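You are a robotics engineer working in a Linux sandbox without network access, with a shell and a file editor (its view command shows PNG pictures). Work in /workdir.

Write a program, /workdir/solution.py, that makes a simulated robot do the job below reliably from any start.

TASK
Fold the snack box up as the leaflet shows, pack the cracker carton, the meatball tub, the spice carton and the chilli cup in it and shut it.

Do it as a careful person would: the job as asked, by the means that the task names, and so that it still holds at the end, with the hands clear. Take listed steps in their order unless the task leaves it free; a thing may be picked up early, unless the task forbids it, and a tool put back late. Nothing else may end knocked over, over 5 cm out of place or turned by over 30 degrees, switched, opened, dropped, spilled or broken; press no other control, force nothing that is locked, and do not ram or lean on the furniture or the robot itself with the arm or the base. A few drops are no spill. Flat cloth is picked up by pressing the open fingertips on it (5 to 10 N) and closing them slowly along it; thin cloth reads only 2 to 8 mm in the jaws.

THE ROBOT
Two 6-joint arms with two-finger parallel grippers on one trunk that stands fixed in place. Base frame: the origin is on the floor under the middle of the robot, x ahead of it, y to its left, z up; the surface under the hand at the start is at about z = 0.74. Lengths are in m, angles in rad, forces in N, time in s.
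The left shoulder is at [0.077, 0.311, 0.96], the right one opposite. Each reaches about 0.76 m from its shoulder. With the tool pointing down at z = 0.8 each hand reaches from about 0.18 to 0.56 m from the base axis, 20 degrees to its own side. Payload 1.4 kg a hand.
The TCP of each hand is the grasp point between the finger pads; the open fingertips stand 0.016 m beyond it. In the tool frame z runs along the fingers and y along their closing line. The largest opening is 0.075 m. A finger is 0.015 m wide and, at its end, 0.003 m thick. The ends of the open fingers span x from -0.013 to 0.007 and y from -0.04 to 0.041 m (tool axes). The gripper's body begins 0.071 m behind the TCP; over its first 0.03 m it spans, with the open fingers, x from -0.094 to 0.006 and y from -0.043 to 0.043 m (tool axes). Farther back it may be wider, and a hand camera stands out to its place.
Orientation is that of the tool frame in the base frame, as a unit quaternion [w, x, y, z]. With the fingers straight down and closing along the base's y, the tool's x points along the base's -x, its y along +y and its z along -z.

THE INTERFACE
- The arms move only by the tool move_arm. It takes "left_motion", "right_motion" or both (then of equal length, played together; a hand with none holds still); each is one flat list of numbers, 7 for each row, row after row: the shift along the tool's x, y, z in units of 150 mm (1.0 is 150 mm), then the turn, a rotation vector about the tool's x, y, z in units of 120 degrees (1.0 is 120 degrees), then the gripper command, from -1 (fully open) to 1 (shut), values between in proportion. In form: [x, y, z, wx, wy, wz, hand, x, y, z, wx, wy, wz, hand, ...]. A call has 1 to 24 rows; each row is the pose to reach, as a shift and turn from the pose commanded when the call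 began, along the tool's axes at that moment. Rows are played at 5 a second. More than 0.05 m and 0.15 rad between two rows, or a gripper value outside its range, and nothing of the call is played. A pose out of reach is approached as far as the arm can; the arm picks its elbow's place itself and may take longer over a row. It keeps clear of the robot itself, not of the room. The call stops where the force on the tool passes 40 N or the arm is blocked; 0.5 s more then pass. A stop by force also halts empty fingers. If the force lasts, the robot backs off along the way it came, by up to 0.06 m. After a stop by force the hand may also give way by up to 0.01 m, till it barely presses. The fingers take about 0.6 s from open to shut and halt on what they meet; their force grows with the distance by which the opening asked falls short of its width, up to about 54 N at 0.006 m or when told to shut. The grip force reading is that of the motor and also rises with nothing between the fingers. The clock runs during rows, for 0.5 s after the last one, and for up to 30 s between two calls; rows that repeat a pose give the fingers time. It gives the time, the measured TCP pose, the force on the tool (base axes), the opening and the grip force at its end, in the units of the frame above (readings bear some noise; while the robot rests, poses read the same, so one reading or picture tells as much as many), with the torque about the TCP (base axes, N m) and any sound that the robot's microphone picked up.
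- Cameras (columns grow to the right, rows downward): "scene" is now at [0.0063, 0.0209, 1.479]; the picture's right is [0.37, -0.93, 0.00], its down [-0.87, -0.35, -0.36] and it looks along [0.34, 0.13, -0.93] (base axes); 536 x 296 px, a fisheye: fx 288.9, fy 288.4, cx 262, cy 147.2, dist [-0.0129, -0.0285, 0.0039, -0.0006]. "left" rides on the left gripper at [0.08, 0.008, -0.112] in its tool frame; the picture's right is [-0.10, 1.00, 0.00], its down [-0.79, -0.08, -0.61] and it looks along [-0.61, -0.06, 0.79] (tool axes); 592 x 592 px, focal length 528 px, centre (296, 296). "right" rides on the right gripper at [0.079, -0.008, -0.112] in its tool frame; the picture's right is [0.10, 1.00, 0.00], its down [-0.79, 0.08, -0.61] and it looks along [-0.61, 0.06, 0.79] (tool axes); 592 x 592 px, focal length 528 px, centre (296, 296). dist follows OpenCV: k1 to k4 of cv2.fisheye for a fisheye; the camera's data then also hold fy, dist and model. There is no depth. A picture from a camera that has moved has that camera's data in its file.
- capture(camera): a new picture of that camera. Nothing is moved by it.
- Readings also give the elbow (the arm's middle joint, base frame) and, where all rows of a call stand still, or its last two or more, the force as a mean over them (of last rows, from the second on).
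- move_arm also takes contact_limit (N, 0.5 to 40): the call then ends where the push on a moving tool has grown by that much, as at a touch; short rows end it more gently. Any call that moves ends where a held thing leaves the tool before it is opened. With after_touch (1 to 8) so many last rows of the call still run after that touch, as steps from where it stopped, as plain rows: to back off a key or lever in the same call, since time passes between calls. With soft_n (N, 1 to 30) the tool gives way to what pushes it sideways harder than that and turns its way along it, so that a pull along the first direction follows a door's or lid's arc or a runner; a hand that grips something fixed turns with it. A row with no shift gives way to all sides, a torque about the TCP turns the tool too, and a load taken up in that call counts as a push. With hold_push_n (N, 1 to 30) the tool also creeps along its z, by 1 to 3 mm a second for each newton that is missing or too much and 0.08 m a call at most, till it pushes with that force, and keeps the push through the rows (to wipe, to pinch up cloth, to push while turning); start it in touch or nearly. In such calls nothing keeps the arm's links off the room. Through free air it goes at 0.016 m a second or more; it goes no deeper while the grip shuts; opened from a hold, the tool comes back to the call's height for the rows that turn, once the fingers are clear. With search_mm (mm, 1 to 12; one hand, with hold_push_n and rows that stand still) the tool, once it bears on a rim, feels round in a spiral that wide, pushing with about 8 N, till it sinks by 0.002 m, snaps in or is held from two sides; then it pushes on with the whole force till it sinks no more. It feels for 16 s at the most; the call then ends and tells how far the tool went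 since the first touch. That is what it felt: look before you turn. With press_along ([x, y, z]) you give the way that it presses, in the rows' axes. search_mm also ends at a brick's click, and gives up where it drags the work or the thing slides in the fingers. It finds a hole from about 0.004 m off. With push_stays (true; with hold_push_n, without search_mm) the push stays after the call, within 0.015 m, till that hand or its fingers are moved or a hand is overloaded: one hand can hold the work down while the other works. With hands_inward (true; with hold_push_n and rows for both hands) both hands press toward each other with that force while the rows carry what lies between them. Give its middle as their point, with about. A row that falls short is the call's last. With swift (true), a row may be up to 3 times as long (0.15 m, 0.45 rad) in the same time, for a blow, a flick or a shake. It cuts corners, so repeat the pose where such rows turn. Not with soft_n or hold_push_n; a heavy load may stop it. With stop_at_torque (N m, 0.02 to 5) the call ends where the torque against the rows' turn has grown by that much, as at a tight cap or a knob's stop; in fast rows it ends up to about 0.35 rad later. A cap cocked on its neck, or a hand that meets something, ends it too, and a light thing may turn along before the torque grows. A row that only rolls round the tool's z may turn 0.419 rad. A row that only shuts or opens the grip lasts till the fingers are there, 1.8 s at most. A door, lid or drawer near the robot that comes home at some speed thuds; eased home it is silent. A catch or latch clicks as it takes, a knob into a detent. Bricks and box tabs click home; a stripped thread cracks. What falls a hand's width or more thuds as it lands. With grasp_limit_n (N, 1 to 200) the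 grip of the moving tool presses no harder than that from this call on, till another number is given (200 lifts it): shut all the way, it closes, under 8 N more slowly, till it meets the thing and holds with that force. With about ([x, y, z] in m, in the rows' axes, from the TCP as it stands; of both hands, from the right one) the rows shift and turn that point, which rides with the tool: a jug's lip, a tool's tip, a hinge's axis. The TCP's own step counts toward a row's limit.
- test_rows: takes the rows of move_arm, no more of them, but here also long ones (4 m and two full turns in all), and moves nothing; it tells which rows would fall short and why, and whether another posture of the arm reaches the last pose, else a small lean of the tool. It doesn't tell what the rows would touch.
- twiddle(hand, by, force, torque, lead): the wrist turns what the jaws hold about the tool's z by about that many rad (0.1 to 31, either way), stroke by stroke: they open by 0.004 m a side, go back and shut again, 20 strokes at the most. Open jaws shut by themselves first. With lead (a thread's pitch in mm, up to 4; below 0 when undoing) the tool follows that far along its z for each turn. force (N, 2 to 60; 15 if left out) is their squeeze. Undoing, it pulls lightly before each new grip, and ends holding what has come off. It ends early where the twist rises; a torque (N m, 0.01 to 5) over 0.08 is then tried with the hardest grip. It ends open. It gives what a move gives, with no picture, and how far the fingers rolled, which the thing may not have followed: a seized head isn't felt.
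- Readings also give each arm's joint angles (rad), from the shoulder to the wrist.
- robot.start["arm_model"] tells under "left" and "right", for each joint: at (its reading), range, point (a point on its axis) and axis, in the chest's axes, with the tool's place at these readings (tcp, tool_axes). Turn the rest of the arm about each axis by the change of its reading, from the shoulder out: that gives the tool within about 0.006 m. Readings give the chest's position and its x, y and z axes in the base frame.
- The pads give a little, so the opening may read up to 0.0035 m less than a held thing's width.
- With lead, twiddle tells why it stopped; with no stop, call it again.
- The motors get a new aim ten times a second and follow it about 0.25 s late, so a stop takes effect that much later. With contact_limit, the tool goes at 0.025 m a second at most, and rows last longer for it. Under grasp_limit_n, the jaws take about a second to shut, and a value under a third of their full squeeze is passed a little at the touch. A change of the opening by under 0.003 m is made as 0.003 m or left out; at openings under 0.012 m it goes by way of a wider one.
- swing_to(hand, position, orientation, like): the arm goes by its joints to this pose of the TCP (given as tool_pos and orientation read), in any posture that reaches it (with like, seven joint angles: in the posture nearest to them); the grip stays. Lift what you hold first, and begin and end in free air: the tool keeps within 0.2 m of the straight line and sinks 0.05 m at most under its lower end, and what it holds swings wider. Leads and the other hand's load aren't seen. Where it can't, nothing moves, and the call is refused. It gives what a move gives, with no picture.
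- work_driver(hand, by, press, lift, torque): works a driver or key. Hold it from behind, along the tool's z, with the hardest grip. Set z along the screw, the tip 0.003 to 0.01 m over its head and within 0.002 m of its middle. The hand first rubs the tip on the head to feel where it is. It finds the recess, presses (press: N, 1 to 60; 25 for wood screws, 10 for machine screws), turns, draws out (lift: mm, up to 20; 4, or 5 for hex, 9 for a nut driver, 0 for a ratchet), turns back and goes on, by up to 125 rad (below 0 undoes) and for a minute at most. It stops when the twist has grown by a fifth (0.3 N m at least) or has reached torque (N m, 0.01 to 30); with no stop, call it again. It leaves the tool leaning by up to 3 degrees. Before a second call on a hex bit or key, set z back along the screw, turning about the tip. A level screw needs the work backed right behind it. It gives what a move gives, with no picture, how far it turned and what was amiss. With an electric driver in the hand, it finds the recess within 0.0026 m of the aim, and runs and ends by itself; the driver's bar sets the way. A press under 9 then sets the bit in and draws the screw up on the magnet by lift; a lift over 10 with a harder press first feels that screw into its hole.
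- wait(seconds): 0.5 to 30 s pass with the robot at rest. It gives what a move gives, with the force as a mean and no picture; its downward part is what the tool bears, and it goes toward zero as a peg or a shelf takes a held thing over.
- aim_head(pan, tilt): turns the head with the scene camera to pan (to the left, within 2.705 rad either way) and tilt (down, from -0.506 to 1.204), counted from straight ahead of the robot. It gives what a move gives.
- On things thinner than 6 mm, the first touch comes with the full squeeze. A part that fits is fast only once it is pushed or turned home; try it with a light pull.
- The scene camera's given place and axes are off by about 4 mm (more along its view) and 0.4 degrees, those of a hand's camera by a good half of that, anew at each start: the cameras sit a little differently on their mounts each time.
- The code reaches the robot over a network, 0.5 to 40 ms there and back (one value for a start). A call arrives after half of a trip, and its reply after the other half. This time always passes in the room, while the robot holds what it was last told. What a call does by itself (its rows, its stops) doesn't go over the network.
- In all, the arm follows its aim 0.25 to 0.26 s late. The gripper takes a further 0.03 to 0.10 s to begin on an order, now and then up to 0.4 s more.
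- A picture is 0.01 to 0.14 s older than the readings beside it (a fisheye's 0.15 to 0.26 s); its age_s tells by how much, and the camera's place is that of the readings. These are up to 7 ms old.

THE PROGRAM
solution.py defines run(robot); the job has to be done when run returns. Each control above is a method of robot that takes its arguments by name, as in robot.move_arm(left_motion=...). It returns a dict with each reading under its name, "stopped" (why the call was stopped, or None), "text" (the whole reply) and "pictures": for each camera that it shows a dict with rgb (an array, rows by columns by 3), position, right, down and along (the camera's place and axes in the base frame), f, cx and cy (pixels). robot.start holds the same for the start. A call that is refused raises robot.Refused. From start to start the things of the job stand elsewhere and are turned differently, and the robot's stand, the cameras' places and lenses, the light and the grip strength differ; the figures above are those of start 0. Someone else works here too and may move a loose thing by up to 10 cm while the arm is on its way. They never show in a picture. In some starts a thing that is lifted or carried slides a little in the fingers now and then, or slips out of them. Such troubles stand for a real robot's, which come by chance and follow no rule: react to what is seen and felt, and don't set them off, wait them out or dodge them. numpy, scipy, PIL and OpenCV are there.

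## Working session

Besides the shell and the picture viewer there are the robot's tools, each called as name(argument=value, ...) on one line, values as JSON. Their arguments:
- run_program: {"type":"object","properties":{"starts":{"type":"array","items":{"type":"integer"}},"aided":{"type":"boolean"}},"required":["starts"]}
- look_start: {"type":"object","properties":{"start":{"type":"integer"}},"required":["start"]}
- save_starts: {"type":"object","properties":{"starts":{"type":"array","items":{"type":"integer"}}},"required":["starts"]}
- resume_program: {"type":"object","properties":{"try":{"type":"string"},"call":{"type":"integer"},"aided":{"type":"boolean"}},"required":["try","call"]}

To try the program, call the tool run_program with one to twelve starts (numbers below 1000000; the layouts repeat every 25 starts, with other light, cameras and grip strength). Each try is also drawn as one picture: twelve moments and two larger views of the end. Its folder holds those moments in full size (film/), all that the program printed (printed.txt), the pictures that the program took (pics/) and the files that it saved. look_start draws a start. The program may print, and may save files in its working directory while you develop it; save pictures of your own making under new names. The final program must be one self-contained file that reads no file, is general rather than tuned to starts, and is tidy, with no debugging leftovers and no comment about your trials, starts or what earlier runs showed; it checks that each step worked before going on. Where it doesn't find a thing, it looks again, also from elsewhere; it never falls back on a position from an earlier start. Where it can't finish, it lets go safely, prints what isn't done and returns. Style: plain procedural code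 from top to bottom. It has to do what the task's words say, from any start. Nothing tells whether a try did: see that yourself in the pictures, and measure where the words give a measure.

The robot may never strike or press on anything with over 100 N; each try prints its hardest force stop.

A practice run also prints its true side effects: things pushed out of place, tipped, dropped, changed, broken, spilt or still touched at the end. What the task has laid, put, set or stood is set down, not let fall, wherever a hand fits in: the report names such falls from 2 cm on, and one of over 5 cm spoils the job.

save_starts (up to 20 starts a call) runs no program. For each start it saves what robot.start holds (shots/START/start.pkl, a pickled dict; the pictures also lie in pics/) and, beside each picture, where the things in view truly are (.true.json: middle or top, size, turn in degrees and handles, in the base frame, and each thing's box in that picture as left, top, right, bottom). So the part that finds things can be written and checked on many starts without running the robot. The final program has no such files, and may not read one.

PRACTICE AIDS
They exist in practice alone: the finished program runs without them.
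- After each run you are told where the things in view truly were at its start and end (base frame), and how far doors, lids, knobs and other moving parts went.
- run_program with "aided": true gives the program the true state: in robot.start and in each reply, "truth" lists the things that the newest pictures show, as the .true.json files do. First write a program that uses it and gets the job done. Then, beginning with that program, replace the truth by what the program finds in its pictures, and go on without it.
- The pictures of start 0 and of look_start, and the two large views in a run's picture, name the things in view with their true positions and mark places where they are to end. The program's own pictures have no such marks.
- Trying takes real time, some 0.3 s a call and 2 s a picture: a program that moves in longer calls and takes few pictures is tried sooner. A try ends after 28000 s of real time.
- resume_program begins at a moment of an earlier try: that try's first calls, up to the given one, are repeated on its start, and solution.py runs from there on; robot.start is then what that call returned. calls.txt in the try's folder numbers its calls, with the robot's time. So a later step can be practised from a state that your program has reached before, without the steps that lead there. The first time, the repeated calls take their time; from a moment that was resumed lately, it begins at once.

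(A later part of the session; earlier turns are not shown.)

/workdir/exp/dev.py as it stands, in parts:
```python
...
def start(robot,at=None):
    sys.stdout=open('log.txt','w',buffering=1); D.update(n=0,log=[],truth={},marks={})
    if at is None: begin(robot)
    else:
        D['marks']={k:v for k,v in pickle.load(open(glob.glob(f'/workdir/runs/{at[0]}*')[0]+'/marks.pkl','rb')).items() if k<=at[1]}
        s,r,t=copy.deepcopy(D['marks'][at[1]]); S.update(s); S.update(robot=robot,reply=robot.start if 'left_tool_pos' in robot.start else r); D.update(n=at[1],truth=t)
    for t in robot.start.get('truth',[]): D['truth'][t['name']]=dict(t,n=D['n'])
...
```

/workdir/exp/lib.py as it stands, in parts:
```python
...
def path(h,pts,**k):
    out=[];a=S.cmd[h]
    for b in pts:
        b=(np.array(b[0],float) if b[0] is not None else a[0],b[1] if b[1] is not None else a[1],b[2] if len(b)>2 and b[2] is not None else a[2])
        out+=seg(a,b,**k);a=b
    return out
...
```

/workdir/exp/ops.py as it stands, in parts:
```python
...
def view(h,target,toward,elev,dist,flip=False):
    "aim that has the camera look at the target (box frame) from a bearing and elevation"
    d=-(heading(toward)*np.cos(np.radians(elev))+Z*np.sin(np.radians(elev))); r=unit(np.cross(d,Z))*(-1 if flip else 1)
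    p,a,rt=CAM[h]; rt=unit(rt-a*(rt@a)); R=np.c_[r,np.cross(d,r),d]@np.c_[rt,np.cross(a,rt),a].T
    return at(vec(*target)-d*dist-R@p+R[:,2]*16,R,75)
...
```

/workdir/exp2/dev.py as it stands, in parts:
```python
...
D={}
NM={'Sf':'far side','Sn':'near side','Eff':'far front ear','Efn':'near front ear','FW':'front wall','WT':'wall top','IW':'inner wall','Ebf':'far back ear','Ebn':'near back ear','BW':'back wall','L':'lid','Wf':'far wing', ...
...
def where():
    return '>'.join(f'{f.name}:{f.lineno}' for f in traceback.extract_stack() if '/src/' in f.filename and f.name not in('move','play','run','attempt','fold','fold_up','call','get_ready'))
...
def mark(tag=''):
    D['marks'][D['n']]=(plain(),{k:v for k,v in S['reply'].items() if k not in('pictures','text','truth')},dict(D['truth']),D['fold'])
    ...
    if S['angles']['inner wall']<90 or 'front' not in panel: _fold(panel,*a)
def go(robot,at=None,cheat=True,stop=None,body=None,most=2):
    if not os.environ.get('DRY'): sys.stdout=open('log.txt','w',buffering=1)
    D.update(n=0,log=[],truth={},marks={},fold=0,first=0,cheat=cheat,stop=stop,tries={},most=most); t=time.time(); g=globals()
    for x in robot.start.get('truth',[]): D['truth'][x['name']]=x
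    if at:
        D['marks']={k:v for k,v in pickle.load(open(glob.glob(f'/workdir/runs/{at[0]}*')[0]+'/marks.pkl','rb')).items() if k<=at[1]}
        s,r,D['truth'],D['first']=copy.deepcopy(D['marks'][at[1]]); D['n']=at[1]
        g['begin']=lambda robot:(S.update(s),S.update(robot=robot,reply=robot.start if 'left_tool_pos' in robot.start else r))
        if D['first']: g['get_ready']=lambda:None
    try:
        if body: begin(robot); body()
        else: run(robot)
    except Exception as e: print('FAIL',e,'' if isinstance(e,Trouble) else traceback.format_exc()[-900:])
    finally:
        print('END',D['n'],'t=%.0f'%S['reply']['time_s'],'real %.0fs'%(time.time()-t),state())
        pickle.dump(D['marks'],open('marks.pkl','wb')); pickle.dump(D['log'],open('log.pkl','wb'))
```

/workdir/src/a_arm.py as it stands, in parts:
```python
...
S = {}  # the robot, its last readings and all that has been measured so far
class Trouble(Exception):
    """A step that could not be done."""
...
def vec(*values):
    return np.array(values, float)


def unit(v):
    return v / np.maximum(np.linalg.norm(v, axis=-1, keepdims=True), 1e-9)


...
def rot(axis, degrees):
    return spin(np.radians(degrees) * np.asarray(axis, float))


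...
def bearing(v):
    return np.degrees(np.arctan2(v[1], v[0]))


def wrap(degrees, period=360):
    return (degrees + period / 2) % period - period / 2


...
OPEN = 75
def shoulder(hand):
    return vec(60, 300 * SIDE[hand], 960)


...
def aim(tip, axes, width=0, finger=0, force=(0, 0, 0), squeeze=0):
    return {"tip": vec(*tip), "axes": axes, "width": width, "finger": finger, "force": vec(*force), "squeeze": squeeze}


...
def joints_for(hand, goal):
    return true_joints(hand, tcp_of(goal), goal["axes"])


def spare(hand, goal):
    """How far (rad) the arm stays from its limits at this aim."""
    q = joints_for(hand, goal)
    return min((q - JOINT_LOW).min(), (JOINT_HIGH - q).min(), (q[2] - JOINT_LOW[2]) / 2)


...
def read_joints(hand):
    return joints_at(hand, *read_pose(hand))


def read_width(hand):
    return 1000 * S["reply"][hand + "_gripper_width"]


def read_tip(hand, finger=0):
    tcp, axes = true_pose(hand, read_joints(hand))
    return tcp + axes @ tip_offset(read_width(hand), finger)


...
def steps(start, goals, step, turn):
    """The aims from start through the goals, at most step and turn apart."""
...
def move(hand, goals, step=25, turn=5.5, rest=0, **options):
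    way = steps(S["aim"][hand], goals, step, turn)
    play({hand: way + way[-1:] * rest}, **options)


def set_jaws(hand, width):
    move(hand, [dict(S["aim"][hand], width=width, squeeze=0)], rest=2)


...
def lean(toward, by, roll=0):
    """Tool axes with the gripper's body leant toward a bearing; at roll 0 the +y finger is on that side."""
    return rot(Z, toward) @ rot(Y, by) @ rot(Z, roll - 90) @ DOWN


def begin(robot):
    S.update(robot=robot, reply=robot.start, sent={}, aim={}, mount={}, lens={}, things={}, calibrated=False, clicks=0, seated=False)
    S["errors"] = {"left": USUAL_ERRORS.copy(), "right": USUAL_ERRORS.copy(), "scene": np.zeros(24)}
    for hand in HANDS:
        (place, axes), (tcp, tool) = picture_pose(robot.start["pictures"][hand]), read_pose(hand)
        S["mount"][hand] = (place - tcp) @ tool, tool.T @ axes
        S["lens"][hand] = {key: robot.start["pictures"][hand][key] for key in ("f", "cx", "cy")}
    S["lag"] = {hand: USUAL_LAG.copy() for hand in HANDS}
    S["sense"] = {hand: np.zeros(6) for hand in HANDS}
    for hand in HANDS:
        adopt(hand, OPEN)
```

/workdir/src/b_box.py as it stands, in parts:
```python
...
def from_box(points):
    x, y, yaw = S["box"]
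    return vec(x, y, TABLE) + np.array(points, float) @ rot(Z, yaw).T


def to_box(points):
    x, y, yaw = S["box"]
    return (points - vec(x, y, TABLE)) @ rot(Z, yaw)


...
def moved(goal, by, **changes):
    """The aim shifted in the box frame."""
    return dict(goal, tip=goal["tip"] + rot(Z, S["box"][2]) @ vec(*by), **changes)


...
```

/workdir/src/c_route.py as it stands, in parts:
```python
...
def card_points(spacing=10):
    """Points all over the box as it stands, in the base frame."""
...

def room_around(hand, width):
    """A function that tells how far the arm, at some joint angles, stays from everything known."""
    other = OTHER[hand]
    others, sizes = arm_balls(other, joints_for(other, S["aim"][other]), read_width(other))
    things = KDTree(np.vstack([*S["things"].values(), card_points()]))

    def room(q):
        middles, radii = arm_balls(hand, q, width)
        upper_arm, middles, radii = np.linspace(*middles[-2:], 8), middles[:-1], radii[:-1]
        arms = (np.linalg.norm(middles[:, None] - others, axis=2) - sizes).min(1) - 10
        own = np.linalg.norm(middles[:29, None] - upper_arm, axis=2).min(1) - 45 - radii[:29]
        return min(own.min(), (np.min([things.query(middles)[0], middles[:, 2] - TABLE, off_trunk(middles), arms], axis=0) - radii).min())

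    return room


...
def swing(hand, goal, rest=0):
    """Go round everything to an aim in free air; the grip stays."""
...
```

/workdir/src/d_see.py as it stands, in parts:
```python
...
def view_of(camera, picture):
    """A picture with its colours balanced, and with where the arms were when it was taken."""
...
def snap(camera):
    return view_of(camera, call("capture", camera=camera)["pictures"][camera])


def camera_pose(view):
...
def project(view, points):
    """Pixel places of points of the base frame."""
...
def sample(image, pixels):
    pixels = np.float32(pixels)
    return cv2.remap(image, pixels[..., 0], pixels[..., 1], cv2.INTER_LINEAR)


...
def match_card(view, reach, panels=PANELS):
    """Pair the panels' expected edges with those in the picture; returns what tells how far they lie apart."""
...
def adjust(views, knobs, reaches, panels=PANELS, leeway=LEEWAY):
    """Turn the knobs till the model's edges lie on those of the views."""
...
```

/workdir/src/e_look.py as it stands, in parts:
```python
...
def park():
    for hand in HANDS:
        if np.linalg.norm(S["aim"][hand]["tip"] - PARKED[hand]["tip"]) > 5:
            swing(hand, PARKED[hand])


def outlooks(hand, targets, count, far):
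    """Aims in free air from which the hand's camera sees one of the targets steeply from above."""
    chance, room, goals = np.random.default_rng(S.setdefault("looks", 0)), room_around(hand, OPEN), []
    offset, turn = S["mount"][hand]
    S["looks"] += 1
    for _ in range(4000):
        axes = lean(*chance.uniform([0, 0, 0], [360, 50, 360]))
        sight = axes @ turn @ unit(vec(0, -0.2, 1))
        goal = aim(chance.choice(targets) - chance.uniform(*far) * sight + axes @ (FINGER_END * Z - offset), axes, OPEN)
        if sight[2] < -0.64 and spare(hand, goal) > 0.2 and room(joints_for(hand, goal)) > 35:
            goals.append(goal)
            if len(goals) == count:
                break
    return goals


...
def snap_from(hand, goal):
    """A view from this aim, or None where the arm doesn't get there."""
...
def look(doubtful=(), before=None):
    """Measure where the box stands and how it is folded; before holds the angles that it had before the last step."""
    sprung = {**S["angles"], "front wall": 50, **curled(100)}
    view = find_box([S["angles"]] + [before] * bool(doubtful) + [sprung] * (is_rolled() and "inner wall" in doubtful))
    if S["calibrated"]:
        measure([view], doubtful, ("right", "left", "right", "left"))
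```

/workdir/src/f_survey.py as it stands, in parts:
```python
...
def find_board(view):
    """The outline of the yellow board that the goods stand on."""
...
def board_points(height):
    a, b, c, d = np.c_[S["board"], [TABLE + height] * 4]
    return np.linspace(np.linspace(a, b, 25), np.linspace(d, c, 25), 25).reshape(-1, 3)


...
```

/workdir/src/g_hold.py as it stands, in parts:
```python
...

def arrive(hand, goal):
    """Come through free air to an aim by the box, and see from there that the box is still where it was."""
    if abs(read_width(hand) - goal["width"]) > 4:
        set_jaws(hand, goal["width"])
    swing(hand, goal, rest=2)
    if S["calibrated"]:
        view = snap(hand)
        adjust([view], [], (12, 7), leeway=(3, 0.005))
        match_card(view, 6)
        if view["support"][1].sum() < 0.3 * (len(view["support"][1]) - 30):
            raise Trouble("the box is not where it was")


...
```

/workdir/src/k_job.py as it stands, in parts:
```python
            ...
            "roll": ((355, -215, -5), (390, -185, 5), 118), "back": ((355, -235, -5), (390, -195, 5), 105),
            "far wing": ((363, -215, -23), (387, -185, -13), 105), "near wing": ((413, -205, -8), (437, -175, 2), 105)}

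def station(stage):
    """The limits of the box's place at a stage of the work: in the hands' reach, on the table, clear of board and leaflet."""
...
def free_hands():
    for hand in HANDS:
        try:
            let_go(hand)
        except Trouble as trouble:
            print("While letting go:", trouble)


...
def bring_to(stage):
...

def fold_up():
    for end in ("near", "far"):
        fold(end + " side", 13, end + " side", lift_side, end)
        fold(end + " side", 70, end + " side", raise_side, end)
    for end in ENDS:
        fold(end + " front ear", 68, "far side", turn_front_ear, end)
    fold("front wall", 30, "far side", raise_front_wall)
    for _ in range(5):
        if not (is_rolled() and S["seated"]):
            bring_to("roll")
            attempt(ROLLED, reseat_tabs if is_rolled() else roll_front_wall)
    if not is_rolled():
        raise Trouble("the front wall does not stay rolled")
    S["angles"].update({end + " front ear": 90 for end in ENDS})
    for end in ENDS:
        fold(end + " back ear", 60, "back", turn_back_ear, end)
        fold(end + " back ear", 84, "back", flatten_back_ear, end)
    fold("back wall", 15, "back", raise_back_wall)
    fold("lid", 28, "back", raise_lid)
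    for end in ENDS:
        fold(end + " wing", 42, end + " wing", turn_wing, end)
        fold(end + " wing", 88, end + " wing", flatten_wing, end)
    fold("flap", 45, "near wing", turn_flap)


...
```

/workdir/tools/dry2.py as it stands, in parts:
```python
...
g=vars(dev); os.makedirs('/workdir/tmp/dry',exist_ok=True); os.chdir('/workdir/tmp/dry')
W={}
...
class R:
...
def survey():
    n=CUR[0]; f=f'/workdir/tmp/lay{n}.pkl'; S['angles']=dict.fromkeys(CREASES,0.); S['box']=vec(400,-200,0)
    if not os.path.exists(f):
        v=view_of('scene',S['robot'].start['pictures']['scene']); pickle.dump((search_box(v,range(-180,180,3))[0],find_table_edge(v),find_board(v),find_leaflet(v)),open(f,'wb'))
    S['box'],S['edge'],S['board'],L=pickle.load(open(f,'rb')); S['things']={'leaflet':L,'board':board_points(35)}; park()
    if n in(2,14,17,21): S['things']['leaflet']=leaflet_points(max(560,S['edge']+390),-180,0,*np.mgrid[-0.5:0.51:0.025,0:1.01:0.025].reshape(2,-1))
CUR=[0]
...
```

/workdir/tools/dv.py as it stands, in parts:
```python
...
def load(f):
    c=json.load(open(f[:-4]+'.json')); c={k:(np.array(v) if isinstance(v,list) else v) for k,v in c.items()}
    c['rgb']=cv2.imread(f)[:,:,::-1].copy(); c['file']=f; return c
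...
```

View /workdir/tmp/a.png

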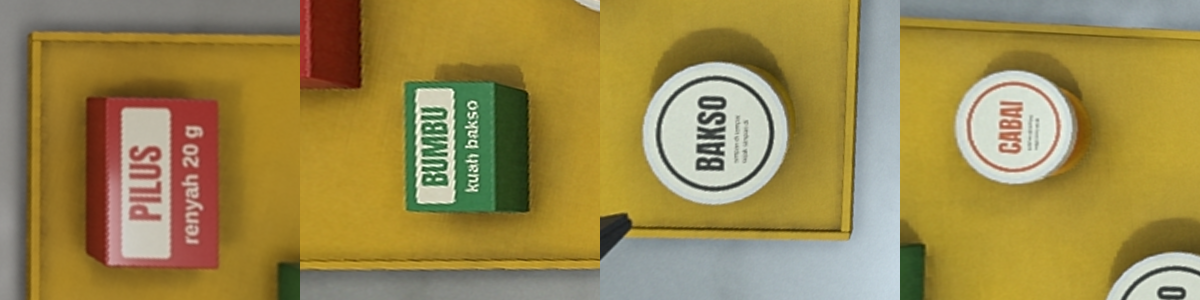

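```bash
cd /workdir; cat > tmp/g4.py <<'E'
import sys,json,pickle; sys.argv=['x','[]']; exec(open('/workdir/tools/dry2.py').read())
st=pickle.load(open('/workdir/shots/4/start.pkl','rb')); st['text']=''
D.update(n=0,log=[],truth={}); begin(R(st))
OFF={'cracker carton':(25,105),'meatball tub':(-35,-100),'spice carton':(-35,30),'chilli cup':(40,-35),'goods board':(0,0)}
L={}
for n in range(25):
    T={t['name']:t for c in('scene','left','right') for t in json.load(open(f'/workdir/shots/{n}/pics/000_{c}.true.json'))['things']}
    k=[k for k in OFF if k in T]
    if not k: print(n,'none'); continue
    t=T[k[0]]; Rz=rot(Z,t['yaw']); o=1000*vec(*t['centre'][:2],0)-Rz@vec(*OFF[k[0]],0)
    L[n]=(t['yaw'],{g:(o+Rz@vec(*OFF[g],0))[:2] for g in OFF})
    print(n,'yaw',t['yaw'],' '.join('%s %3.0f@%3.0f'%(g[:2],np.linalg.norm(p-[60,300]),bearing(p-[60,300])) for g,p in L[n][1].items()),'low %.0f'%(o[1]-abs(Rz[1,0])*85-abs(Rz[1,1])*150))
pickle.dump(L,open('/workdir/tmp/goods.pkl','wb'))
for box in((422,-189,-3),(390,-189,0),(380,-160,0),(380,-160,15),(380,-130,0)):
    S['box']=vec(*box); out=[]
    for slot in((38,-35),(-38,-35),(38,28),(-38,28)):
        out.append([next((th for th in range(0,60) if spare('left',at((*slot,10),lean(b,th,-90),50))>0.12),99) for b in(90,105,120)])
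    print(box,out)
print(lean(90,30,-90))
E
python3 tmp/g4.py
```

```text
0 yaw 27.0 cr 356@-10 me 476@-35 sp 366@-25 ch 464@-23 go 412@-24 low -39
1 yaw 101.0 cr 375@-30 me 576@-21 sp 471@-29 ch 482@-17 go 473@-24 low -2
2 yaw -153.0 cr 471@-10 me 442@ 17 sp 483@  1 ch 388@  5 go 438@  3 low 149
3 yaw -99.0 cr 551@-17 me 341@-12 sp 470@-11 ch 416@-22 go 443@-16 low 71
4 yaw 144.0 cr 346@-35 me 458@ -8 sp 414@-24 ch 362@-12 go 387@-19 low 2
5 yaw 173.0 cr 477@-20 me 535@  4 sp 526@-10 ch 452@ -2 go 490@ -7 low 82
6 yaw 5.0 cr 409@ 10 me 386@-21 sp 350@ -1 ch 435@ -9 go 389@ -5 low 108
7 yaw 98.0 cr 385@-15 me 597@-13 sp 478@-18 ch 512@ -8 go 491@-13 low 83
8 yaw 70.0 cr 397@-17 me 603@-24 sp 473@-25 ch 538@-16 go 502@-21 low -9
9 yaw 178.0 cr 406@-22 me 445@  6 sp 445@-11 ch 365@ -2 go 407@ -7 low 96
10 yaw -81.0 cr 629@ -9 me 416@ -9 sp 541@ -5 ch 503@-15 go 521@ -9 low 107
11 yaw -114.0 cr 545@-21 me 351@ -9 sp 477@-13 ch 404@-22 go 442@-17 low 33
12 yaw 102.0 cr 326@ -8 me 540@ -7 sp 419@-12 ch 457@ -0 go 434@ -7 low 136
13 yaw 125.0 cr 321@-22 me 503@ -6 sp 414@-18 ch 405@ -4 go 406@-11 low 64
14 yaw 76.0 cr 328@ -6 me 529@-15 sp 399@-16 ch 468@ -6 go 430@-11 low 100
15 yaw -169.0 cr 519@-37 me 445@-13 sp 512@-26 ch 413@-26 go 466@-26 low -69
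16 yaw -83.0 cr 513@-15 me 301@-18 sp 422@-11 ch 394@-24 go 406@-17 low 79
17 yaw 150.0 cr 375@-27 me 489@ -3 sp 444@-18 ch 393@ -6 go 418@-13 low 36
18 yaw 96.0 cr 471@-25 me 680@-20 sp 566@-26 ch 590@-16 go 575@-22 low -11
19 yaw 100.0 cr 383@-32 me 583@-23 sp 479@-32 ch 488@-20 go 481@-26 low -21
20 yaw 166.0 cr 431@-40 me 448@-12 sp 462@-28 ch 376@-21 go 421@-25 low -46
21 yaw -162.0 cr 452@-33 me 376@ -5 sp 443@-20 ch 343@-20 go 397@-20 low -5
22 yaw 142.0 cr 457@-12 me 621@  3 sp 545@ -8 ch 522@  3 go 532@ -3 low 102
23 yaw 2.0 cr 444@-15 me 494@-40 sp 417@-27 ch 515@-29 go 463@-28 low -72
24 yaw 93.0 cr 278@-18 me 491@-16 sp 371@-23 ch 408@ -9 go 385@-16 low 100
(422, -189, -3) [[52, 44, 41], [34, 31, 30], [38, 33, 30], [21, 19, 19]]
(390, -189, 0) [[43, 38, 36], [29, 27, 27], [29, 26, 25], [16, 15, 15]]
(380, -160, 0) [[34, 31, 29], [21, 20, 20], [20, 19, 18], [8, 8, 8]]
(380, -160, 15) [[30, 28, 28], [23, 23, 23], [16, 15, 15], [9, 9, 9]]
(380, -130, 0) [[27, 25, 24], [15, 14, 14], [14, 13, 13], [1, 2, 3]]
[[-0.   1.  -0. ]
 [ 0.9  0.  -0.5]
 [-0.5 -0.  -0.9]]
```

```bash
cd /workdir; cat > src/i_pack.py <<'E'


# ------------------------------------------------------------------ seeing the goods

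# name: length, width, height, the colour that it is printed with and its place in the box
GOODS = {"cracker carton": (66, 44, 24, (165, 50, 55), (-40, -33)), "meatball tub": (56, 56, 26, (55, 55, 55), (36, -37)),
         "spice carton": (52, 36, 22, (45, 125, 85), (40, 26)), "chilli cup": (44, 44, 24, (195, 95, 70), (-38, 29))}
CREAM = (200, 196, 185)


def is_round(name):
    return GOODS[name][0] == GOODS[name][1]


def likeness(name, yaw, step, blur):
    """A picture of a good's top with a dark margin, the part of it that is to be compared, and the top alone."""
    length, width, _, ink, _ = GOODS[name]
    half = int((np.hypot(length, width * (not is_round(name))) / 2 + 5) / step)
    grid = step * (np.moveaxis(np.mgrid[:4 * half + 2, :4 * half + 2, :1], 0, -1)[:, :, 0] / 2 - half - 0.25) @ rot(Z, yaw)
    u, v = 2 * abs(grid[..., 0]) / length, 2 * grid[..., 1] / width
    if is_round(name):
        beyond = (np.hypot(u, v) - 1) * width / 2
        inked = np.select([abs(np.hypot(u, v) - 0.81) < 0.04, np.hypot(u, v) < 0.5], [1, 0.22])
    else:
        beyond = np.maximum((u - 1) * length, (abs(v) - 1) * width) / 2
        inked = np.select([(u < 0.55) & (abs(v - 0.32) < 0.25), (u < 0.9) & (abs(v - 0.32) < 0.42), (u < 0.7) & (abs(v + 0.5) < 0.13)],
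                          [0.5, 0, 0.7], 1)
    colours = np.where(beyond[..., None] < 0, CREAM + inked[..., None] * (vec(*ink) - CREAM), 50)
    return [cv2.resize(np.float32(image), None, fx=0.5, fy=0.5, interpolation=cv2.INTER_AREA)
            for image in (cv2.GaussianBlur(colours, (0, 0), 2 * blur / step), beyond < 2 * blur, beyond < -blur)]


def match_good(view, name, middle, reach, floor, yaws):
    """The place (x, y, yaw) within reach of the middle at which the view looks most like a good on this floor, and how much."""
    top = vec(*middle[:2], TABLE + floor + GOODS[name][2])
    blur = 0.9 * np.linalg.norm(top - camera_pose(view)[0]) / view["lens"]["f"]
    step, results = np.clip(blur, 0.7, 2), []
    count = int((reach + 45) / step)
    pixels = project(view, top + step * np.moveaxis(np.mgrid[-count:count + 1, -count:count + 1, :1], 0, -1)[:, :, 0])
    image, clear = sample(view["rgb"], pixels) + 3, np.float32(sample(view["clear"], pixels))
    for yaw in yaws[:1] if is_round(name) else yaws:
        colours, compared, alone = likeness(name, yaw, step, blur)
        score = np.nan_to_num(cv2.matchTemplate(image[..., 2], colours[..., 2], cv2.TM_CCOEFF_NORMED, mask=compared), posinf=0)
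        means = np.stack([cv2.matchTemplate(plane, alone / alone.sum(), cv2.TM_CCORR) for plane in (*cv2.split(image), clear)], -1)
        tint = np.log(np.maximum(means[..., :3], 1) / np.tensordot(alone, colours, 2))
        score = np.minimum(score, 1) - np.maximum(0, np.ptp(tint, axis=-1) - 0.15) - 2 * np.maximum(0, 0.85 - means[..., 3])
        cell = vec(*np.unravel_index(score.argmax(), score.shape))
        results.append((score.max(), *top[:2] + step * (cell + len(alone) // 2 - count), yaw))
    return vec(*max(results)[1:]), max(results)[0]
E
cat > tmp/g5.py <<'E'
import sys,json,pickle,time; sys.argv=['x','[]']; exec(open('/workdir/tools/dry2.py').read())
L=pickle.load(open('/workdir/tmp/goods.pkl','rb')); t0=time.time()
for n in range(25):
    st=pickle.load(open(f'/workdir/shots/{n}/start.pkl','rb')); st['text']=''; S.clear(); D.update(n=0,log=[],truth={}); begin(R(st)); o=''
    for cam in('scene','left'):
        v=view_of(cam,st['pictures'][cam]); o+=' |'
        for k in GOODS:
            p=vec(*L[n][1][k],772); vis=sample(v['clear'],project(v,p+20*CIRCLE)[None]).mean()
            if vis<0.5: vis=0
            got,s=match_good(v,k,(480,100) if cam=='scene' else p,330 if cam=='scene' else 100,9,range(0,360,10))
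            d=np.linalg.norm(got[:2]-p[:2]); hit=d<25
            o+=' %s%3.0f'%('+' if hit else '!' if vis else '.',100*s)+('Y' if hit and not is_round(k) and abs(wrap(got[2]-L[n][0]))>15 else ' ')
    print('%2d'%n,o)
print(time.time()-t0)
E
python3 tmp/g5.py
```

```text
 0  | + 95  + 88  + 92  + 93  | .  8  .-170  .-194  .-147 
 1  | + 96  . 71  + 95  . 69  | + 82  + 57  + 86  + 63 
 2  | + 96  . 76  + 86  + 93  | ! 84  . 29  ! 75  ! 47 
 3  | + 93  + 92  . 56  + 93  | + 88  + 64  + 82  + 66 
 4  | + 95  . 69  + 90  + 81  | + 85  + 64  + 82  + 63 
 5  | + 95  + 85  + 88  + 93  | . -8  ! 32  .-29  . 30 
 6  | . 51  + 88  + 91  + 81  | + 83  + 55  + 78  + 65 
 7  | . 52  ! 71  + 91  . 73  | + 91  ! 54  + 85  ! 67 
 8  | + 70Y + 86  + 92  . 75  | + 90  + 58  + 83  + 69 
 9  | + 96  . 75  + 93  + 92  | + 53Y . 27  + 85  + 63 
10  | + 84  + 87  + 89  + 91  | .-150  ! 29  . 21  . 26 
11  | + 93  + 90  . 62  + 92  | + 86  + 58  + 82  + 57 
12  | + 95  + 81  + 94  + 93  | + 39Y .-43  + 36Y . 30 
13  | + 94  + 84  + 92  + 93  | .-209  .-60  .-146  . 33 
14  | + 94  + 87  + 92  + 95  | ! 65  ! 42  + 81  + 61 
15  | + 95  + 87  + 94  + 91  | .-209  . 31  .-182  .-12 
16  | + 91  + 88  . 55  + 93  | + 85  + 56  + 84  + 48 
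17  | + 95  . 77  + 93  . 68  | + 50Y + 39  + 83  + 56 
18  | . 42  + 81  + 91  . 68  | + 87  . 35  + 79  + 44 
19  | + 95  + 85  + 94  + 93  | .-23  .  3  .-19  . 42 
20  | + 94  + 89  + 93  + 93  | .-210  ! 21  . 28  . 37 
21  | + 96  + 85  + 93  + 92  | .-116  + 38  . 46  . 33 
22  | + 96  + 86  + 90  + 95  | .-75  .-107  .-42  . 36 
23  | + 96  + 89  + 92  + 87  | . 19  .-170  .-194  .-176 
24  | + 95  + 81  + 96  . 65  | + 86  + 43  + 78  + 56 
96.08244204521179
```

```bash
cd /workdir; cat > tmp/e1.py <<'E'
import sys; sys.path.insert(0,'/workdir/tools'); from ed import *
sub('i_pack.py',
('''    blur = 0.9 * np.linalg.norm(top - camera_pose(view)[0]) / view["lens"]["f"]
    step, results = np.clip(blur, 0.7, 2), []
''','''    blur = max(1.4, 0.9 * np.linalg.norm(top - camera_pose(view)[0]) / view["lens"]["f"])
    step, results = 2 if view["camera"] == "scene" else 0.8, []
'''),
('''    image, clear = sample(view["rgb"], pixels) + 3, np.float32(sample(view["clear"], pixels))
''','''    image, clear = cv2.GaussianBlur(sample(view["rgb"], pixels) + 3, (0, 0), 1 / step), np.float32(sample(view["clear"], pixels))
'''))
E
python3 tmp/e1.py; sed -i 's/for n in range(25)/for n in (1,2,3,4,6,7,8,9,11,14,16,17,18,24)/' tmp/g5.py; python3 tmp/g5.py
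```

```text
 1  | + 96  . 71  + 95  . 69  | + 87  + 63  + 92  + 79 
 2  | + 96  . 76  + 86  + 93  | ! 87  . 54  ! 80  + 86 
 3  | + 93  + 93  . 56  + 93  | + 91  + 84  + 89  + 86 
 4  | + 95  . 69  + 90  + 81  | + 92  + 75  + 90  + 85 
 6  | . 52  + 89  + 91  + 81  | + 90  + 85  + 89  + 89 
 7  | . 53  ! 71  + 91  . 73  | + 94  ! 61  + 90  ! 81 
 8  | + 71Y + 86  + 92  . 75  | + 94  + 65  + 88  + 83 
 9  | + 96  . 75  + 93  + 93  | + 63Y . 45  + 91  + 90 
11  | + 93  + 91  . 63  + 92  | + 87  + 84  + 89  + 90 
14  | + 95  + 88  + 92  + 95  | ! 68  ! 66  + 87  + 86 
16  | + 91  + 89  . 56  + 93  | + 86  + 83  + 92  + 82 
17  | + 95  . 77  + 93  . 68  | + 54Y + 66  + 89  + 90 
18  | . 42  + 82  + 91  . 68  | + 92  . 52  + 86  + 58 
24  | + 96  + 82  + 96  . 66  | + 93  + 73  + 85  + 88 
57.43545484542847
```

```bash
cd /workdir; cat >> src/i_pack.py <<'E'


def floor_at(place):
    if (abs(to_box(vec(*place[:2], TABLE))[:2]) < (BASE_X, BASE_Y)).all():
        return CARD
    return BOARD_TOP * (cv2.pointPolygonTest(S["board"], tuple(place[:2]), False) > 0)


def sight(view, name, near, reach):
    """The place of a good in a hand's view, or None where it is not within reach of this place."""
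    place = match_good(view, name, near, reach, floor_at(near), range(0, 360, 10))[0]
    place, score = match_good(view, name, place, 12, floor_at(place), place[2] + np.arange(-7.5, 8, 1.5))
    return place if score > 0.7 else None


def find_goods():
    """See from the head roughly where the board and the goods are."""
    park()
    view = snap("scene")
    S["board"] = find_board(view)
    S["things"]["board"] = board_points(35)
    for name in GOODS:
        if not is_packed(name):
            S["goods"][name] = match_good(view, name, (500, 80), 400, BOARD_TOP, range(0, 360, 10))[0]


def places_to_search(name):
    yield S["goods"][name]
    find_goods()
    yield S["goods"][name]
    yield S["box"]
    yield from (S["board"] + S["board"].mean(0)) / 2
    yield from np.linspace(S["box"][:2], S["board"].mean(0), 4)[1:3]


def locate(name):
    """Measure with the left hand's camera where a good is."""
    for near in places_to_search(name):
        here = read_joints("left")
        goals = outlooks("left", [vec(*near[:2], TABLE + 30)], 12, (190, 300), 0.8)
        for goal in sorted(goals, key=lambda goal: np.linalg.norm(joints_for("left", goal) - here))[:2]:
            view = snap_from("left", goal)
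            place = view and sight(view, name, near, 100)
            if place is not None:
                S["goods"][name] = place
                return
        S["goods"][name] = vec(*S["board"].mean(0), 0)
    raise Trouble("the " + name + " is nowhere to be seen")


def good_points(name):
    """Points round a good's sides, in the base frame."""
    (length, width, height, _, _), place = GOODS[name], S["goods"][name]
    outline = CIRCLE if is_round(name) else np.clip(1.5 * np.vstack([CIRCLE, CIRCLE @ rot(Z, 15)]), -1, 1)
    outline = (outline * vec(length, width, 0) / 2) @ rot(Z, place[2]).T + vec(*place[:2], TABLE + floor_at(place))
    return np.vstack([outline + level * height * Z for level in (0.4, 1)])


def is_packed(name):
    """Whether the good stands in the box, clear of where the wings and the flap go in."""
    points = to_box(good_points(name))[:, :2] if name in S["goods"] else np.inf
    return bool(np.all((points > vec(-81, -76)) & (points < vec(81, 60))))


# ------------------------------------------------------------------ packing

GRIP_HEIGHT = 9  # of the fingertips over a good's foot


def round_good(place, toward, by, width):
    """The aim that has the jaws round a good; the gripper leans toward a bearing with its camera underneath."""
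    axes = lean(toward, by, -90)
    return aim(vec(*place[:2], TABLE + floor_at(place) + GRIP_HEIGHT + max(0, by - 30) / 2) + 4 * axes[:, 2] * [1, 1, 0], axes, width)


def carrying(pick, put):
    """The way from over the place where a good stands to over its place in the box."""
    inward = (shoulder("left") - pick["tip"]) * [1, 1, 0]
    lifted = moved(pick, 45 * Z)
    return [lifted, dict(lifted, tip=lifted["tip"] + unit(inward) * max(0, np.linalg.norm(inward) - 470)), moved(put, 68 * Z)]


def plan_transfer(name):
    """The aims that pick the good up and put it down with the same lean, and its width between the jaws."""
    (length, width, _, _, slot), place, plans = GOODS[name], S["goods"][name], []
    target, things = from_box([*slot, 0]), [S["things"]["leaflet"], board_points(BOARD_TOP + 3)]
    things += [good_points(other) for other in GOODS if other != name]

    def margin(goal):
        return min(0, spare("left", goal) - 0.14, (room(joints_for("left", goal)) - 3) / 100)

    for span, turns in [(width, range(0, 360, 15))] if is_round(name) else [(width, (0, 180)), (length, (90, 270))]:
        room, hold_room = (room_around("left", min(OPEN, span + extra), things) for extra in (18, 8))
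        for by in range(15, 50, 3):
            picks = [(margin(goal) - abs(wrap(place[2] + turn - bearing(shoulder("left") - goal["tip"]))) / 2e4, turn, goal)
                     for turn in turns for goal in [round_good(place, place[2] + turn, by, span)]]
            room, hold_room = hold_room, room
            puts = [(margin(goal) - abs(toward - 90) / 2e3 * (not is_round(name)) - abs(toward - 105) / 2e4, toward, goal)
                    for toward in range(90, 136 if is_round(name) else 103, 3) for goal in [round_good(target, S["box"][2] + toward, by, span)]]
            room, hold_room = hold_room, room
            (first, turn, pick), (second, toward, put) = (max(options, key=lambda option: option[0]) for options in (picks, puts))
            way = min(margin(goal) for goal in steps(moved(pick, 45 * Z), carrying(pick, put), 60, 20))
            plans.append((first + second + way - by / 2e3 - 0.02 * (span > 60), pick, put, vec(*target[:2], S["box"][2] + toward - turn)))
    return max(plans, key=lambda plan: plan[0])[1:]


def set_down(goal):
    """Lower the held good to this aim and let go of it."""
    move("left", [moved(goal, 12 * Z)], step=12, persist=0)
    move("left", [moved(goal, -1.5 * Z, force=-0.7 * Z)], step=4, rest=1, persist=0)
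    opened = dict(goal, tip=read_tip("left"), width=min(OPEN, goal["width"] + 8), squeeze=0)
    move("left", [opened], rest=2)
    move("left", [moved(opened, 20 * Z), moved(opened, 68 * Z)], step=14)


def transfer(name):
    """Take a good from where it was seen to its place in the box."""
    pick, put, packed = plan_transfer(name)
    span, place, closing = pick["width"], S["goods"][name], pick["axes"][:, 1]
    set_jaws("left", min(OPEN, span + 18))
    swing("left", moved(pick, 50 * Z, width=min(OPEN, span + 18)), rest=3)
    seen = sight(snap("left"), name, place, 20)
    if seen is None or np.linalg.norm((seen - place) * [1, 1, not is_round(name)]) > 10:
        raise Trouble("the " + name + " is not where it was")
    pick["tip"] += closing * (closing[:2] @ (seen - place)[:2])
    move("left", [dict(pick, width=min(OPEN, span + 18))], step=10, rest=1)
    pick, put = (dict(goal, squeeze=span) for goal in (pick, put))
    move("left", [pick], rest=9, grasp_limit_n=7.5)
    if not -5 < read_width("left") - span < 3:
        raise Trouble("the jaws did not close on the " + name)
    move("left", carrying(pick, put), step=20, rest=2, persist=0)
    if read_width("left") < span - 6:
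        raise Trouble("the " + name + " slipped out")
    if not box_in_place("left"):
        move("left", carrying(pick, put)[1::-1], step=20, persist=0)
        set_down(pick)
        raise Trouble("the box is not where it was")
    set_down(put)
    S["goods"][name] = packed


def pack(name):
    for tries in range(6):
        locate(name)
        if is_packed(name):
            return
        try:
            if tries < 5:
                transfer(name)
        except Trouble as trouble:
            print("Trying again:", trouble)
            free_hands()
            look()
            bring_to("packing")
    raise Trouble("the " + name + " is not in the box")


def pack_goods():
    bring_to("packing")
    find_goods()
    for name in GOODS:
        pack(name)
E
cat > tmp/e1.py <<'E'
import sys; sys.path.insert(0,'/workdir/tools'); from ed import *
sub('c_route.py',('def room_around(hand, width):','def room_around(hand, width, things=None):'),
 ('''    things = KDTree(np.vstack([*S["things"].values(), card_points()]))''','''    things = KDTree(np.vstack([*(things or S["things"].values()), card_points()]))'''))
sub('e_look.py',('def outlooks(hand, targets, count, far):','def outlooks(hand, targets, count, far, steep=0.64):'),('sight[2] < -0.64','sight[2] < -steep'))
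sub('g_hold.py',('''def arrive(hand, goal):''','''def box_in_place(hand):
    view = snap(hand)
    adjust([view], [], (12, 7), leeway=(3, 0.005))
    match_card(view, 6)
    return view["support"][1].sum() >= 0.3 * (len(view["support"][1]) - 30)


def arrive(hand, goal):'''),
('''    if S["calibrated"]:
        view = snap(hand)
        adjust([view], [], (12, 7), leeway=(3, 0.005))
        match_card(view, 6)
        if view["support"][1].sum() < 0.3 * (len(view["support"][1]) - 30):
            raise Trouble("the box is not where it was")
''','''    if S["calibrated"] and not box_in_place(hand):
        raise Trouble("the box is not where it was")
'''))
sub('k_job.py',('''(437, -175, 2), 105)}''','''(437, -175, 2), 105),
            "packing": ((360, -175, -3), (385, -145, 10), 97)}'''),('''    fold_up()
''','''    fold_up()
    pack_goods()
'''))
sub('a_arm.py',('things={}, calibrated','things={}, goods={}, calibrated'))
E
python3 tmp/e1.py
cat > tmp/g6.py <<'E'
import sys,json,pickle,time; A_=sys.argv; sys.argv=['x','[]']; exec(open('/workdir/tools/dry2.py').read())
L=pickle.load(open('/workdir/tmp/goods.pkl','rb')); t0=time.time()
for n in eval(A_[1]):
    st=pickle.load(open(f'/workdir/shots/{n}/start.pkl','rb')); st['text']=''; S.clear(); W.clear(); D.update(n=0,log=[],truth={},marks={}); begin(R(st)); CUR[0]=n; survey()
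    S['angles'].update({NM[k]:v for k,v in dict(Sn=90,Sf=90,Eff=90,Efn=90,FW=90,WT=81,IW=98,Ebf=91,Ebn=91,BW=25,L=40,Wf=90,Wn=90,LF=55).items()})
    S['box']=np.mean(station('packing'),0); o='%2d %s'%(n,S['box'].round())
    for k in GOODS: S['goods'][k]=vec(*L[n][1][k],L[n][0])
    for k in GOODS:
        pick,put,pl=plan_transfer(k); th=[S['things']['leaflet'],board_points(12)]+[good_points(x) for x in GOODS if x!=k]; room=room_around('left',pick['width']+8,th)
        way=steps(moved(pick,45*Z),carrying(pick,put),60,20)
        o+=' | %s w%d by%.0f sp %.0f %.0f %.0f rm %.0f %.0f %.0f'%(k[:2],pick['width'],np.degrees(np.arccos(-pick['axes'][2,2])),*[100*min(spare('left',x) for x in w) for w in([pick],way,[put])],*[min(room(joints_for('left',x)) for x in w) for w in([pick],way,[put])])
        S['goods'][k]=pl
        if not is_packed(k): o+=' NOT IN'
    print(o,flush=True)
print(time.time()-t0)
E
python3 tmp/g6.py "[0,1,3,4,10,15,16,18,22,23,24]"
```

```text
 0 [ 372. -160.    4.] | cr w44 by24 sp 87 17 25 rm 8 30 16 | me w56 by33 sp 75 19 25 rm 12 29 11 | sp w52 by24 sp 89 20 27 rm 8 29 8 | ch w44 by15 sp 54 29 35 rm 10 31 10
 1 [ 368. -160.    4.] | cr w44 by24 sp 84 18 26 rm 9 28 16 | me w56 by33 sp 42 21 27 rm 14 31 10 | sp w52 by24 sp 60 22 29 rm 10 27 8 | ch w44 by15 sp 48 30 36 rm 10 31 10
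 3 [ 372. -160.    4.] | cr w66 by24 sp 36 17 25 rm 12 27 7 | me w56 by33 sp 56 19 25 rm 10 32 8 | sp w52 by24 sp 65 20 27 rm 10 30 8 | ch w44 by15 sp 69 29 35 rm 9 31 16
 4 [ 368. -160.    4.] | cr w44 by24 sp 76 18 26 rm 9 26 16 | me w56 by33 sp 79 21 27 rm 11 32 10 | sp w36 by24 sp 80 22 29 rm 9 30 15 | ch w44 by15 sp 83 30 36 rm 8 31 10
10 [ 372. -160.    4.] | cr w66 by39 sp 25 22 51 rm 18 34 7 | me w56 by33 sp 90 19 25 rm 11 32 8 | sp w52 by24 sp 40 20 27 rm 11 31 8 | ch w44 by15 sp 39 29 35 rm 11 30 16
15 [ 372. -181.    4.] | cr w44 by30 sp 47 22 28 rm 10 23 16 | me w56 by36 sp 86 15 22 rm 13 33 6 | sp w36 by27 sp 51 17 25 rm 11 31 15 | ch w44 by15 sp 70 18 26 rm 9 30 10
16 [ 372. -160.    4.] | cr w44 by24 sp 34 17 25 rm 11 28 16 | me w56 by33 sp 40 19 25 rm 9 32 11 | sp w52 by24 sp 78 20 27 rm 10 31 8 | ch w44 by15 sp 75 29 35 rm 9 30 10
18 [ 372. -160.    4.] | cr w44 by24 sp 55 17 25 rm 9 30 16 | me w56 by48 sp 17 14 44 rm 22 40 2 | sp w52 by24 sp 22 17 27 rm 12 29 8 | ch w44 by27 sp 21 16 56 rm 13 31 11
22 [ 372. -160.    4.] | cr w44 by24 sp 67 17 25 rm 10 30 16 | me w56 by36 sp 26 23 32 rm 17 36 6 | sp w36 by24 sp 35 20 27 rm 11 31 15 | ch w44 by15 sp 30 26 35 rm 11 32 10
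23 [ 372. -173.    4.] | cr w44 by27 sp 75 18 25 rm 10 29 16 | me w56 by36 sp 73 20 26 rm 14 26 6 | sp w36 by27 sp 80 21 28 rm 10 31 15 | ch w44 by15 sp 34 23 30 rm 12 29 10
24 [ 372. -160.    4.] | cr w44 by24 sp 66 17 25 rm 7 27 16 | me w56 by33 sp 70 19 25 rm 12 30 11 | sp w52 by24 sp 89 20 27 rm 9 30 8 | ch w44 by15 sp 71 29 35 rm 9 31 10
23.09516716003418
```

```bash
cd /workdir; cat > tmp/e1.py <<'E'
import sys; sys.path.insert(0,'/workdir/tools'); from ed import *
sub('exp2/dev.py',('def go(robot,','''def good_truth(name): t=D['truth'].get(name); return vec(1000*t['centre'][0],1000*t['centre'][1],t['yaw']),round(t['foot_top_z'][0]*1000-740),t['tilt']
_sight=sight
def sight(view,name,near,reach):
    p=_sight(view,name,near,reach); s=match_good(view,name,p,3,floor_at(p),[p[2]])[1] if p is not None else match_good(view,name,near,reach,floor_at(near),range(0,360,10))[1]
    o=''
    if name in D['truth']:
        t,z,tilt=good_truth(name); o='z%d t%s '%(z,tilt)
        if p is not None: e=p-t-S.get('gauge',0); e[2]=wrap(e[2])*(not is_round(name)); o+='err %s'%e
    print(D['n'],'sight',name[:3],'%.2f'%s,o,'' if p is None or floor_at(p)!=CARD else 'in box %s'%to_box(vec(*p[:2],0))[:2]); return p
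_pack=pack
def pack(name):
    _pack(name); mark(); print(D['n'],'t=%.0f'%S['reply']['time_s'],'packed',name)
def go(robot,'''),("S.update(s),S.update(robot","S.update(goods={}),S.update(s),S.update(robot"))
E
python3 tmp/e1.py; cat > solution.py <<'E'
import sys; sys.path.insert(0,'/workdir/exp2'); import dev
def run(robot): dev.go(robot,at=('098_start4',741),body=dev.pack_goods)
E
```

```text
(no output)
```

resume_program(try="098_start4", call=741, aided=true)

```text
start 4: the program ran to its end; ended at 1826 s after 114 calls; force stops 0; side effects: none; picture: runs/099_start4/film.png
truly, at the start (base frame, m): snack box middle [0.392, -0.187, 0.741], turned -180.0 degrees; cracker carton middle [0.344, 0.103, 0.761], turned 144.0 degrees; snack box inside top [0.392, -0.189, 0.743], turned -180.0 degrees; meatball tub middle [0.513, 0.233, 0.762], turned 144.0 degrees; spice carton middle [0.437, 0.128, 0.76], turned 144.0 degrees; chilli cup middle [0.414, 0.225, 0.761], turned 144.0 degrees; snack box right front ear middle [0.275, -0.08, 0.741], turned to -0.0 degrees (shut 90.0, open 0.0); snack box right side middle [0.275, -0.187, 0.741], turned to 0.0 degrees (shut 90.0, open 0.0); goods board middle [0.426, 0.173, 0.746], turned 144.0 degrees; snack box front wall middle [0.391, -0.081, 0.741], turned to -0.0 degrees (shut 90.0, open 0.0); snack box wall top middle [0.391, -0.053, 0.741], turned to -0.0 degrees (shut 90.0, open 0.0); snack box inner wall middle [0.391, -0.025, 0.741], turned to -0.0 degrees (shut 90.0, open 0.0); snack box right back ear middle [0.276, -0.293, 0.741], turned to 0.0 degrees (shut 90.0, open 0.0); snack box back wall middle [0.392, -0.293, 0.741], turned to -0.0 degrees (shut 90.0, open 0.0); snack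 box left front ear middle [0.507, -0.079, 0.741], turned to -0.0 degrees (shut 90.0, open 0.0); snack box left side middle [0.508, -0.186, 0.741], turned to 0.0 degrees (shut 90.0, open 0.0)
truly, at the end (base frame, m): snack box middle [0.38, -0.164, 0.741], turned -178.0 degrees; cracker carton middle [0.343, -0.196, 0.755], turned 92.0 degrees; snack box inside top [0.38, -0.165, 0.743], turned -178.0 degrees; meatball tub middle [0.513, 0.233, 0.762], turned 144.0 degrees; spice carton middle [0.437, 0.128, 0.76], turned 144.0 degrees; chilli cup middle [0.414, 0.225, 0.761], turned 144.0 degrees; snack box right side middle [0.288, -0.167, 0.766], turned to 88.8 degrees (shut 90.0, open 0.0); snack box right front ear middle [0.314, -0.088, 0.767], turned to 89.6 degrees (shut 90.0, open 0.0); snack box wall top middle [0.377, -0.085, 0.791], turned to 81.2 degrees (shut 90.0, open 0.0); goods board middle [0.426, 0.173, 0.746], turned 144.0 degrees; snack box right back ear middle [0.319, -0.244, 0.767], turned to 90.8 degrees (shut 90.0, open 0.0); snack box inner wall middle [0.377, -0.089, 0.767], turned to 97.9 degrees (shut 90.0, open 0.0); snack box front wall middle [0.377, -0.082, 0.766], turned to 89.5 degrees (shut 90.0, open 0.0); snack box right lid wing middle [0.298, -0.31, 0.842], turned to 88.5 degrees (shut 90.0, open 0.0); snack box back wall middle [0.384, -0.268, 0.752], turned to 25.0 degrees (shut 90.0, open 0.0); snack box lid middle [0.386, -0.322, 0.832], turned to 39.8 degrees (shut 90.0, open 0.0)
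truly, parts that move: snack box right front ear turns from 90 (shut) to 0 (open) degrees: -0 at the start, -0 to 89.6 on the way, 89.6 at the end; snack box right side turns from 90 (shut) to 0 (open) degrees: 0 at the start, 0 to 88.8 on the way, 88.8 at the end; snack box front wall turns from 90 (shut) to 0 (open) degrees: -0 at the start, -0 to 90 on the way, 89.5 at the end; snack box wall top turns from 90 (shut) to 0 (open) degrees: -0 at the start, -0 to 81.5 on the way, 81.2 at the end; snack box inner wall turns from 90 (shut) to 0 (open) degrees: -0 at the start, -0 to 99.3 on the way, 97.9 at the end; snack box right back ear turns from 90 (shut) to 0 (open) degrees: 0 at the start, 0 to 90.9 on the way, 90.8 at the end; snack box back wall turns from 90 (shut) to 0 (open) degrees: -0 at the start, -0 to 30.5 on the way, 25 at the end; snack box left front ear turns from 90 (shut) to 0 (open) degrees: -0 at the start, -0 to -0 on the way, -0 at the end
```

```bash
cd /workdir; cat runs/099_start4/log.txt | cut -c1-200; ls runs/099_start4/pics | tr '\n' ' '
```

```text
# 741 carry [ 372. -160.    4.] 759 t=1616 Sf=92 Sn=89 Eff=90 Efn=90 FW=90 WT=81 IW=98 Ebf=91 Ebn=91 BW=25 L=40 Wf=91 Wn=88 LF=55 box 380 -164 y2 z0 t0 | off [ 1.9 -1.8  0.5] {'LF': -3} 16s
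765 sight cra 0.93 z9 t0 err [-0.8 -2.4  0.7] 
768 sight cra 0.93 z9 t0 err [-0.8 -2.4  0.7] 
779 sight cra 0.93 z3 t0 err [ 0.3 -3.6 -0.3] in box [-40.  -32.2]
779 t=1658 packed cracker carton
781 sight mea 0.84 z9 t0 err [-0.6 -1.6 -0. ] 
784 sight mea 0.46 z9 t0  
Trying again: the meatball tub is not where it was
793 t=1684 Sf=92 Sn=89 Eff=90 Efn=90 FW=90 WT=81 IW=98 Ebf=91 Ebn=91 BW=25 L=40 Wf=91 Wn=88 LF=55 box 380 -164 y2 z0 t0 | off [ 1.1 -0.8  0.5] {'LF': 11} 10s
795 sight mea 0.79 z9 t0 err [-1.4 -3.2 -0. ] 
798 sight mea 0.44 z9 t0  
Trying again: the meatball tub is not where it was
808 t=1715 Sf=92 Sn=89 Eff=90 Efn=90 FW=90 WT=81 IW=98 Ebf=91 Ebn=91 BW=25 L=40 Wf=91 Wn=88 LF=55 box 380 -164 y2 z0 t0 | off [ 0.  -0.3  0.6]  13s
810 sight mea 0.80 z9 t0 err [-1.4 -2.4 -0. ] 
813 sight mea 0.43 z9 t0  
Trying again: the meatball tub is not where it was
822 t=1748 Sf=92 Sn=89 Eff=90 Efn=90 FW=90 WT=81 IW=98 Ebf=91 Ebn=91 BW=25 L=40 Wf=91 Wn=88 LF=55 box 380 -164 y2 z0 t0 | off [0.6 0.5 0.7]  15s
824 sight mea 0.87 z9 t0 err [-0.6 -2.4 -0. ] 
827 sight mea 0.42 z9 t0  
Trying again: the meatball tub is not where it was
837 t=1784 Sf=92 Sn=89 Eff=90 Efn=90 FW=90 WT=81 IW=98 Ebf=91 Ebn=91 BW=25 L=40 Wf=91 Wn=88 LF=55 box 380 -164 y2 z0 t0 | off [ 1.1 -0.5  0.7] {'Wn': 3} 17s
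839 sight mea 0.86 z9 t0 err [-1.4 -2.4 -0. ] 
842 sight mea 0.47 z9 t0  
Trying again: the meatball tub is not where it was
853 t=1821 Sf=92 Sn=89 Eff=90 Efn=90 FW=90 WT=81 IW=98 Ebf=91 Ebn=91 BW=25 L=40 Wf=91 Wn=88 LF=55 box 380 -164 y2 z0 t0 | off [1.2 0.  0.7] {'Wn': 4} 17s
855 sight mea 0.85 z9 t0 err [-1.4 -3.2 -0. ] 
FAIL the meatball tub is not in the box 
END 855 t=1826 real 188s Sf=92 Sn=89 Eff=90 Efn=90 FW=90 WT=81 IW=98 Ebf=91 Ebn=91 BW=25 L=40 Wf=91 Wn=88 LF=55 box 380 -164 y2 z0 t0
807_right.json 807_right.png 811_right.json 811_right.png 819_scene.json 819_scene.png 823_right.json 823_right.png 825_right.json 825_right.png 828_scene.json 828_scene.png 831_left.json 831_left.png 834_left.json 834_left.png 838_left.json 838_left.png 845_left.json 845_left.png 847_left.json 847_left.png 850_left.json 850_left.png 855_scene.json 855_scene.png 857_right.json 857_right.png 859_right.json 859_right.png 861_left.json 861_left.png 864_left.json 864_left.png 869_scene.json 869_scene.png 872_right.json 872_right.png 874_right.json 874_right.png 876_left.json 876_left.png 879_left.json 879_left.png 884_scene.json 884_scene.png 886_right.json 886_right.png 888_right.json 888_right.png 890_left.json 890_left.png 893_left.json 893_left.png 898_scene.json 898_scene.png 901_right.json 901_right.png 903_right.json 903_right.png 905_left.json 905_left.png 908_left.json 908_left.png 914_scene.json 914_scene.png 917_right.json 917_right.png 919_right.json 919_right.png 921_left.json 921_left.png 
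```

```bash
cd /workdir; cat > tmp/g7.py <<'E'
import cv2,sys,numpy as np
ims=[cv2.resize(cv2.imread(f'/workdir/runs/{sys.argv[1]}/pics/{n}.png'),None,fx=.65,fy=.65,interpolation=cv2.INTER_AREA) for n in sys.argv[2:]]
cv2.imwrite('/workdir/tmp/a.png',np.hstack(ims))
E
python3 tmp/g7.py 099_start4 838_left 845_left 850_left
```

```text
(no output)
```

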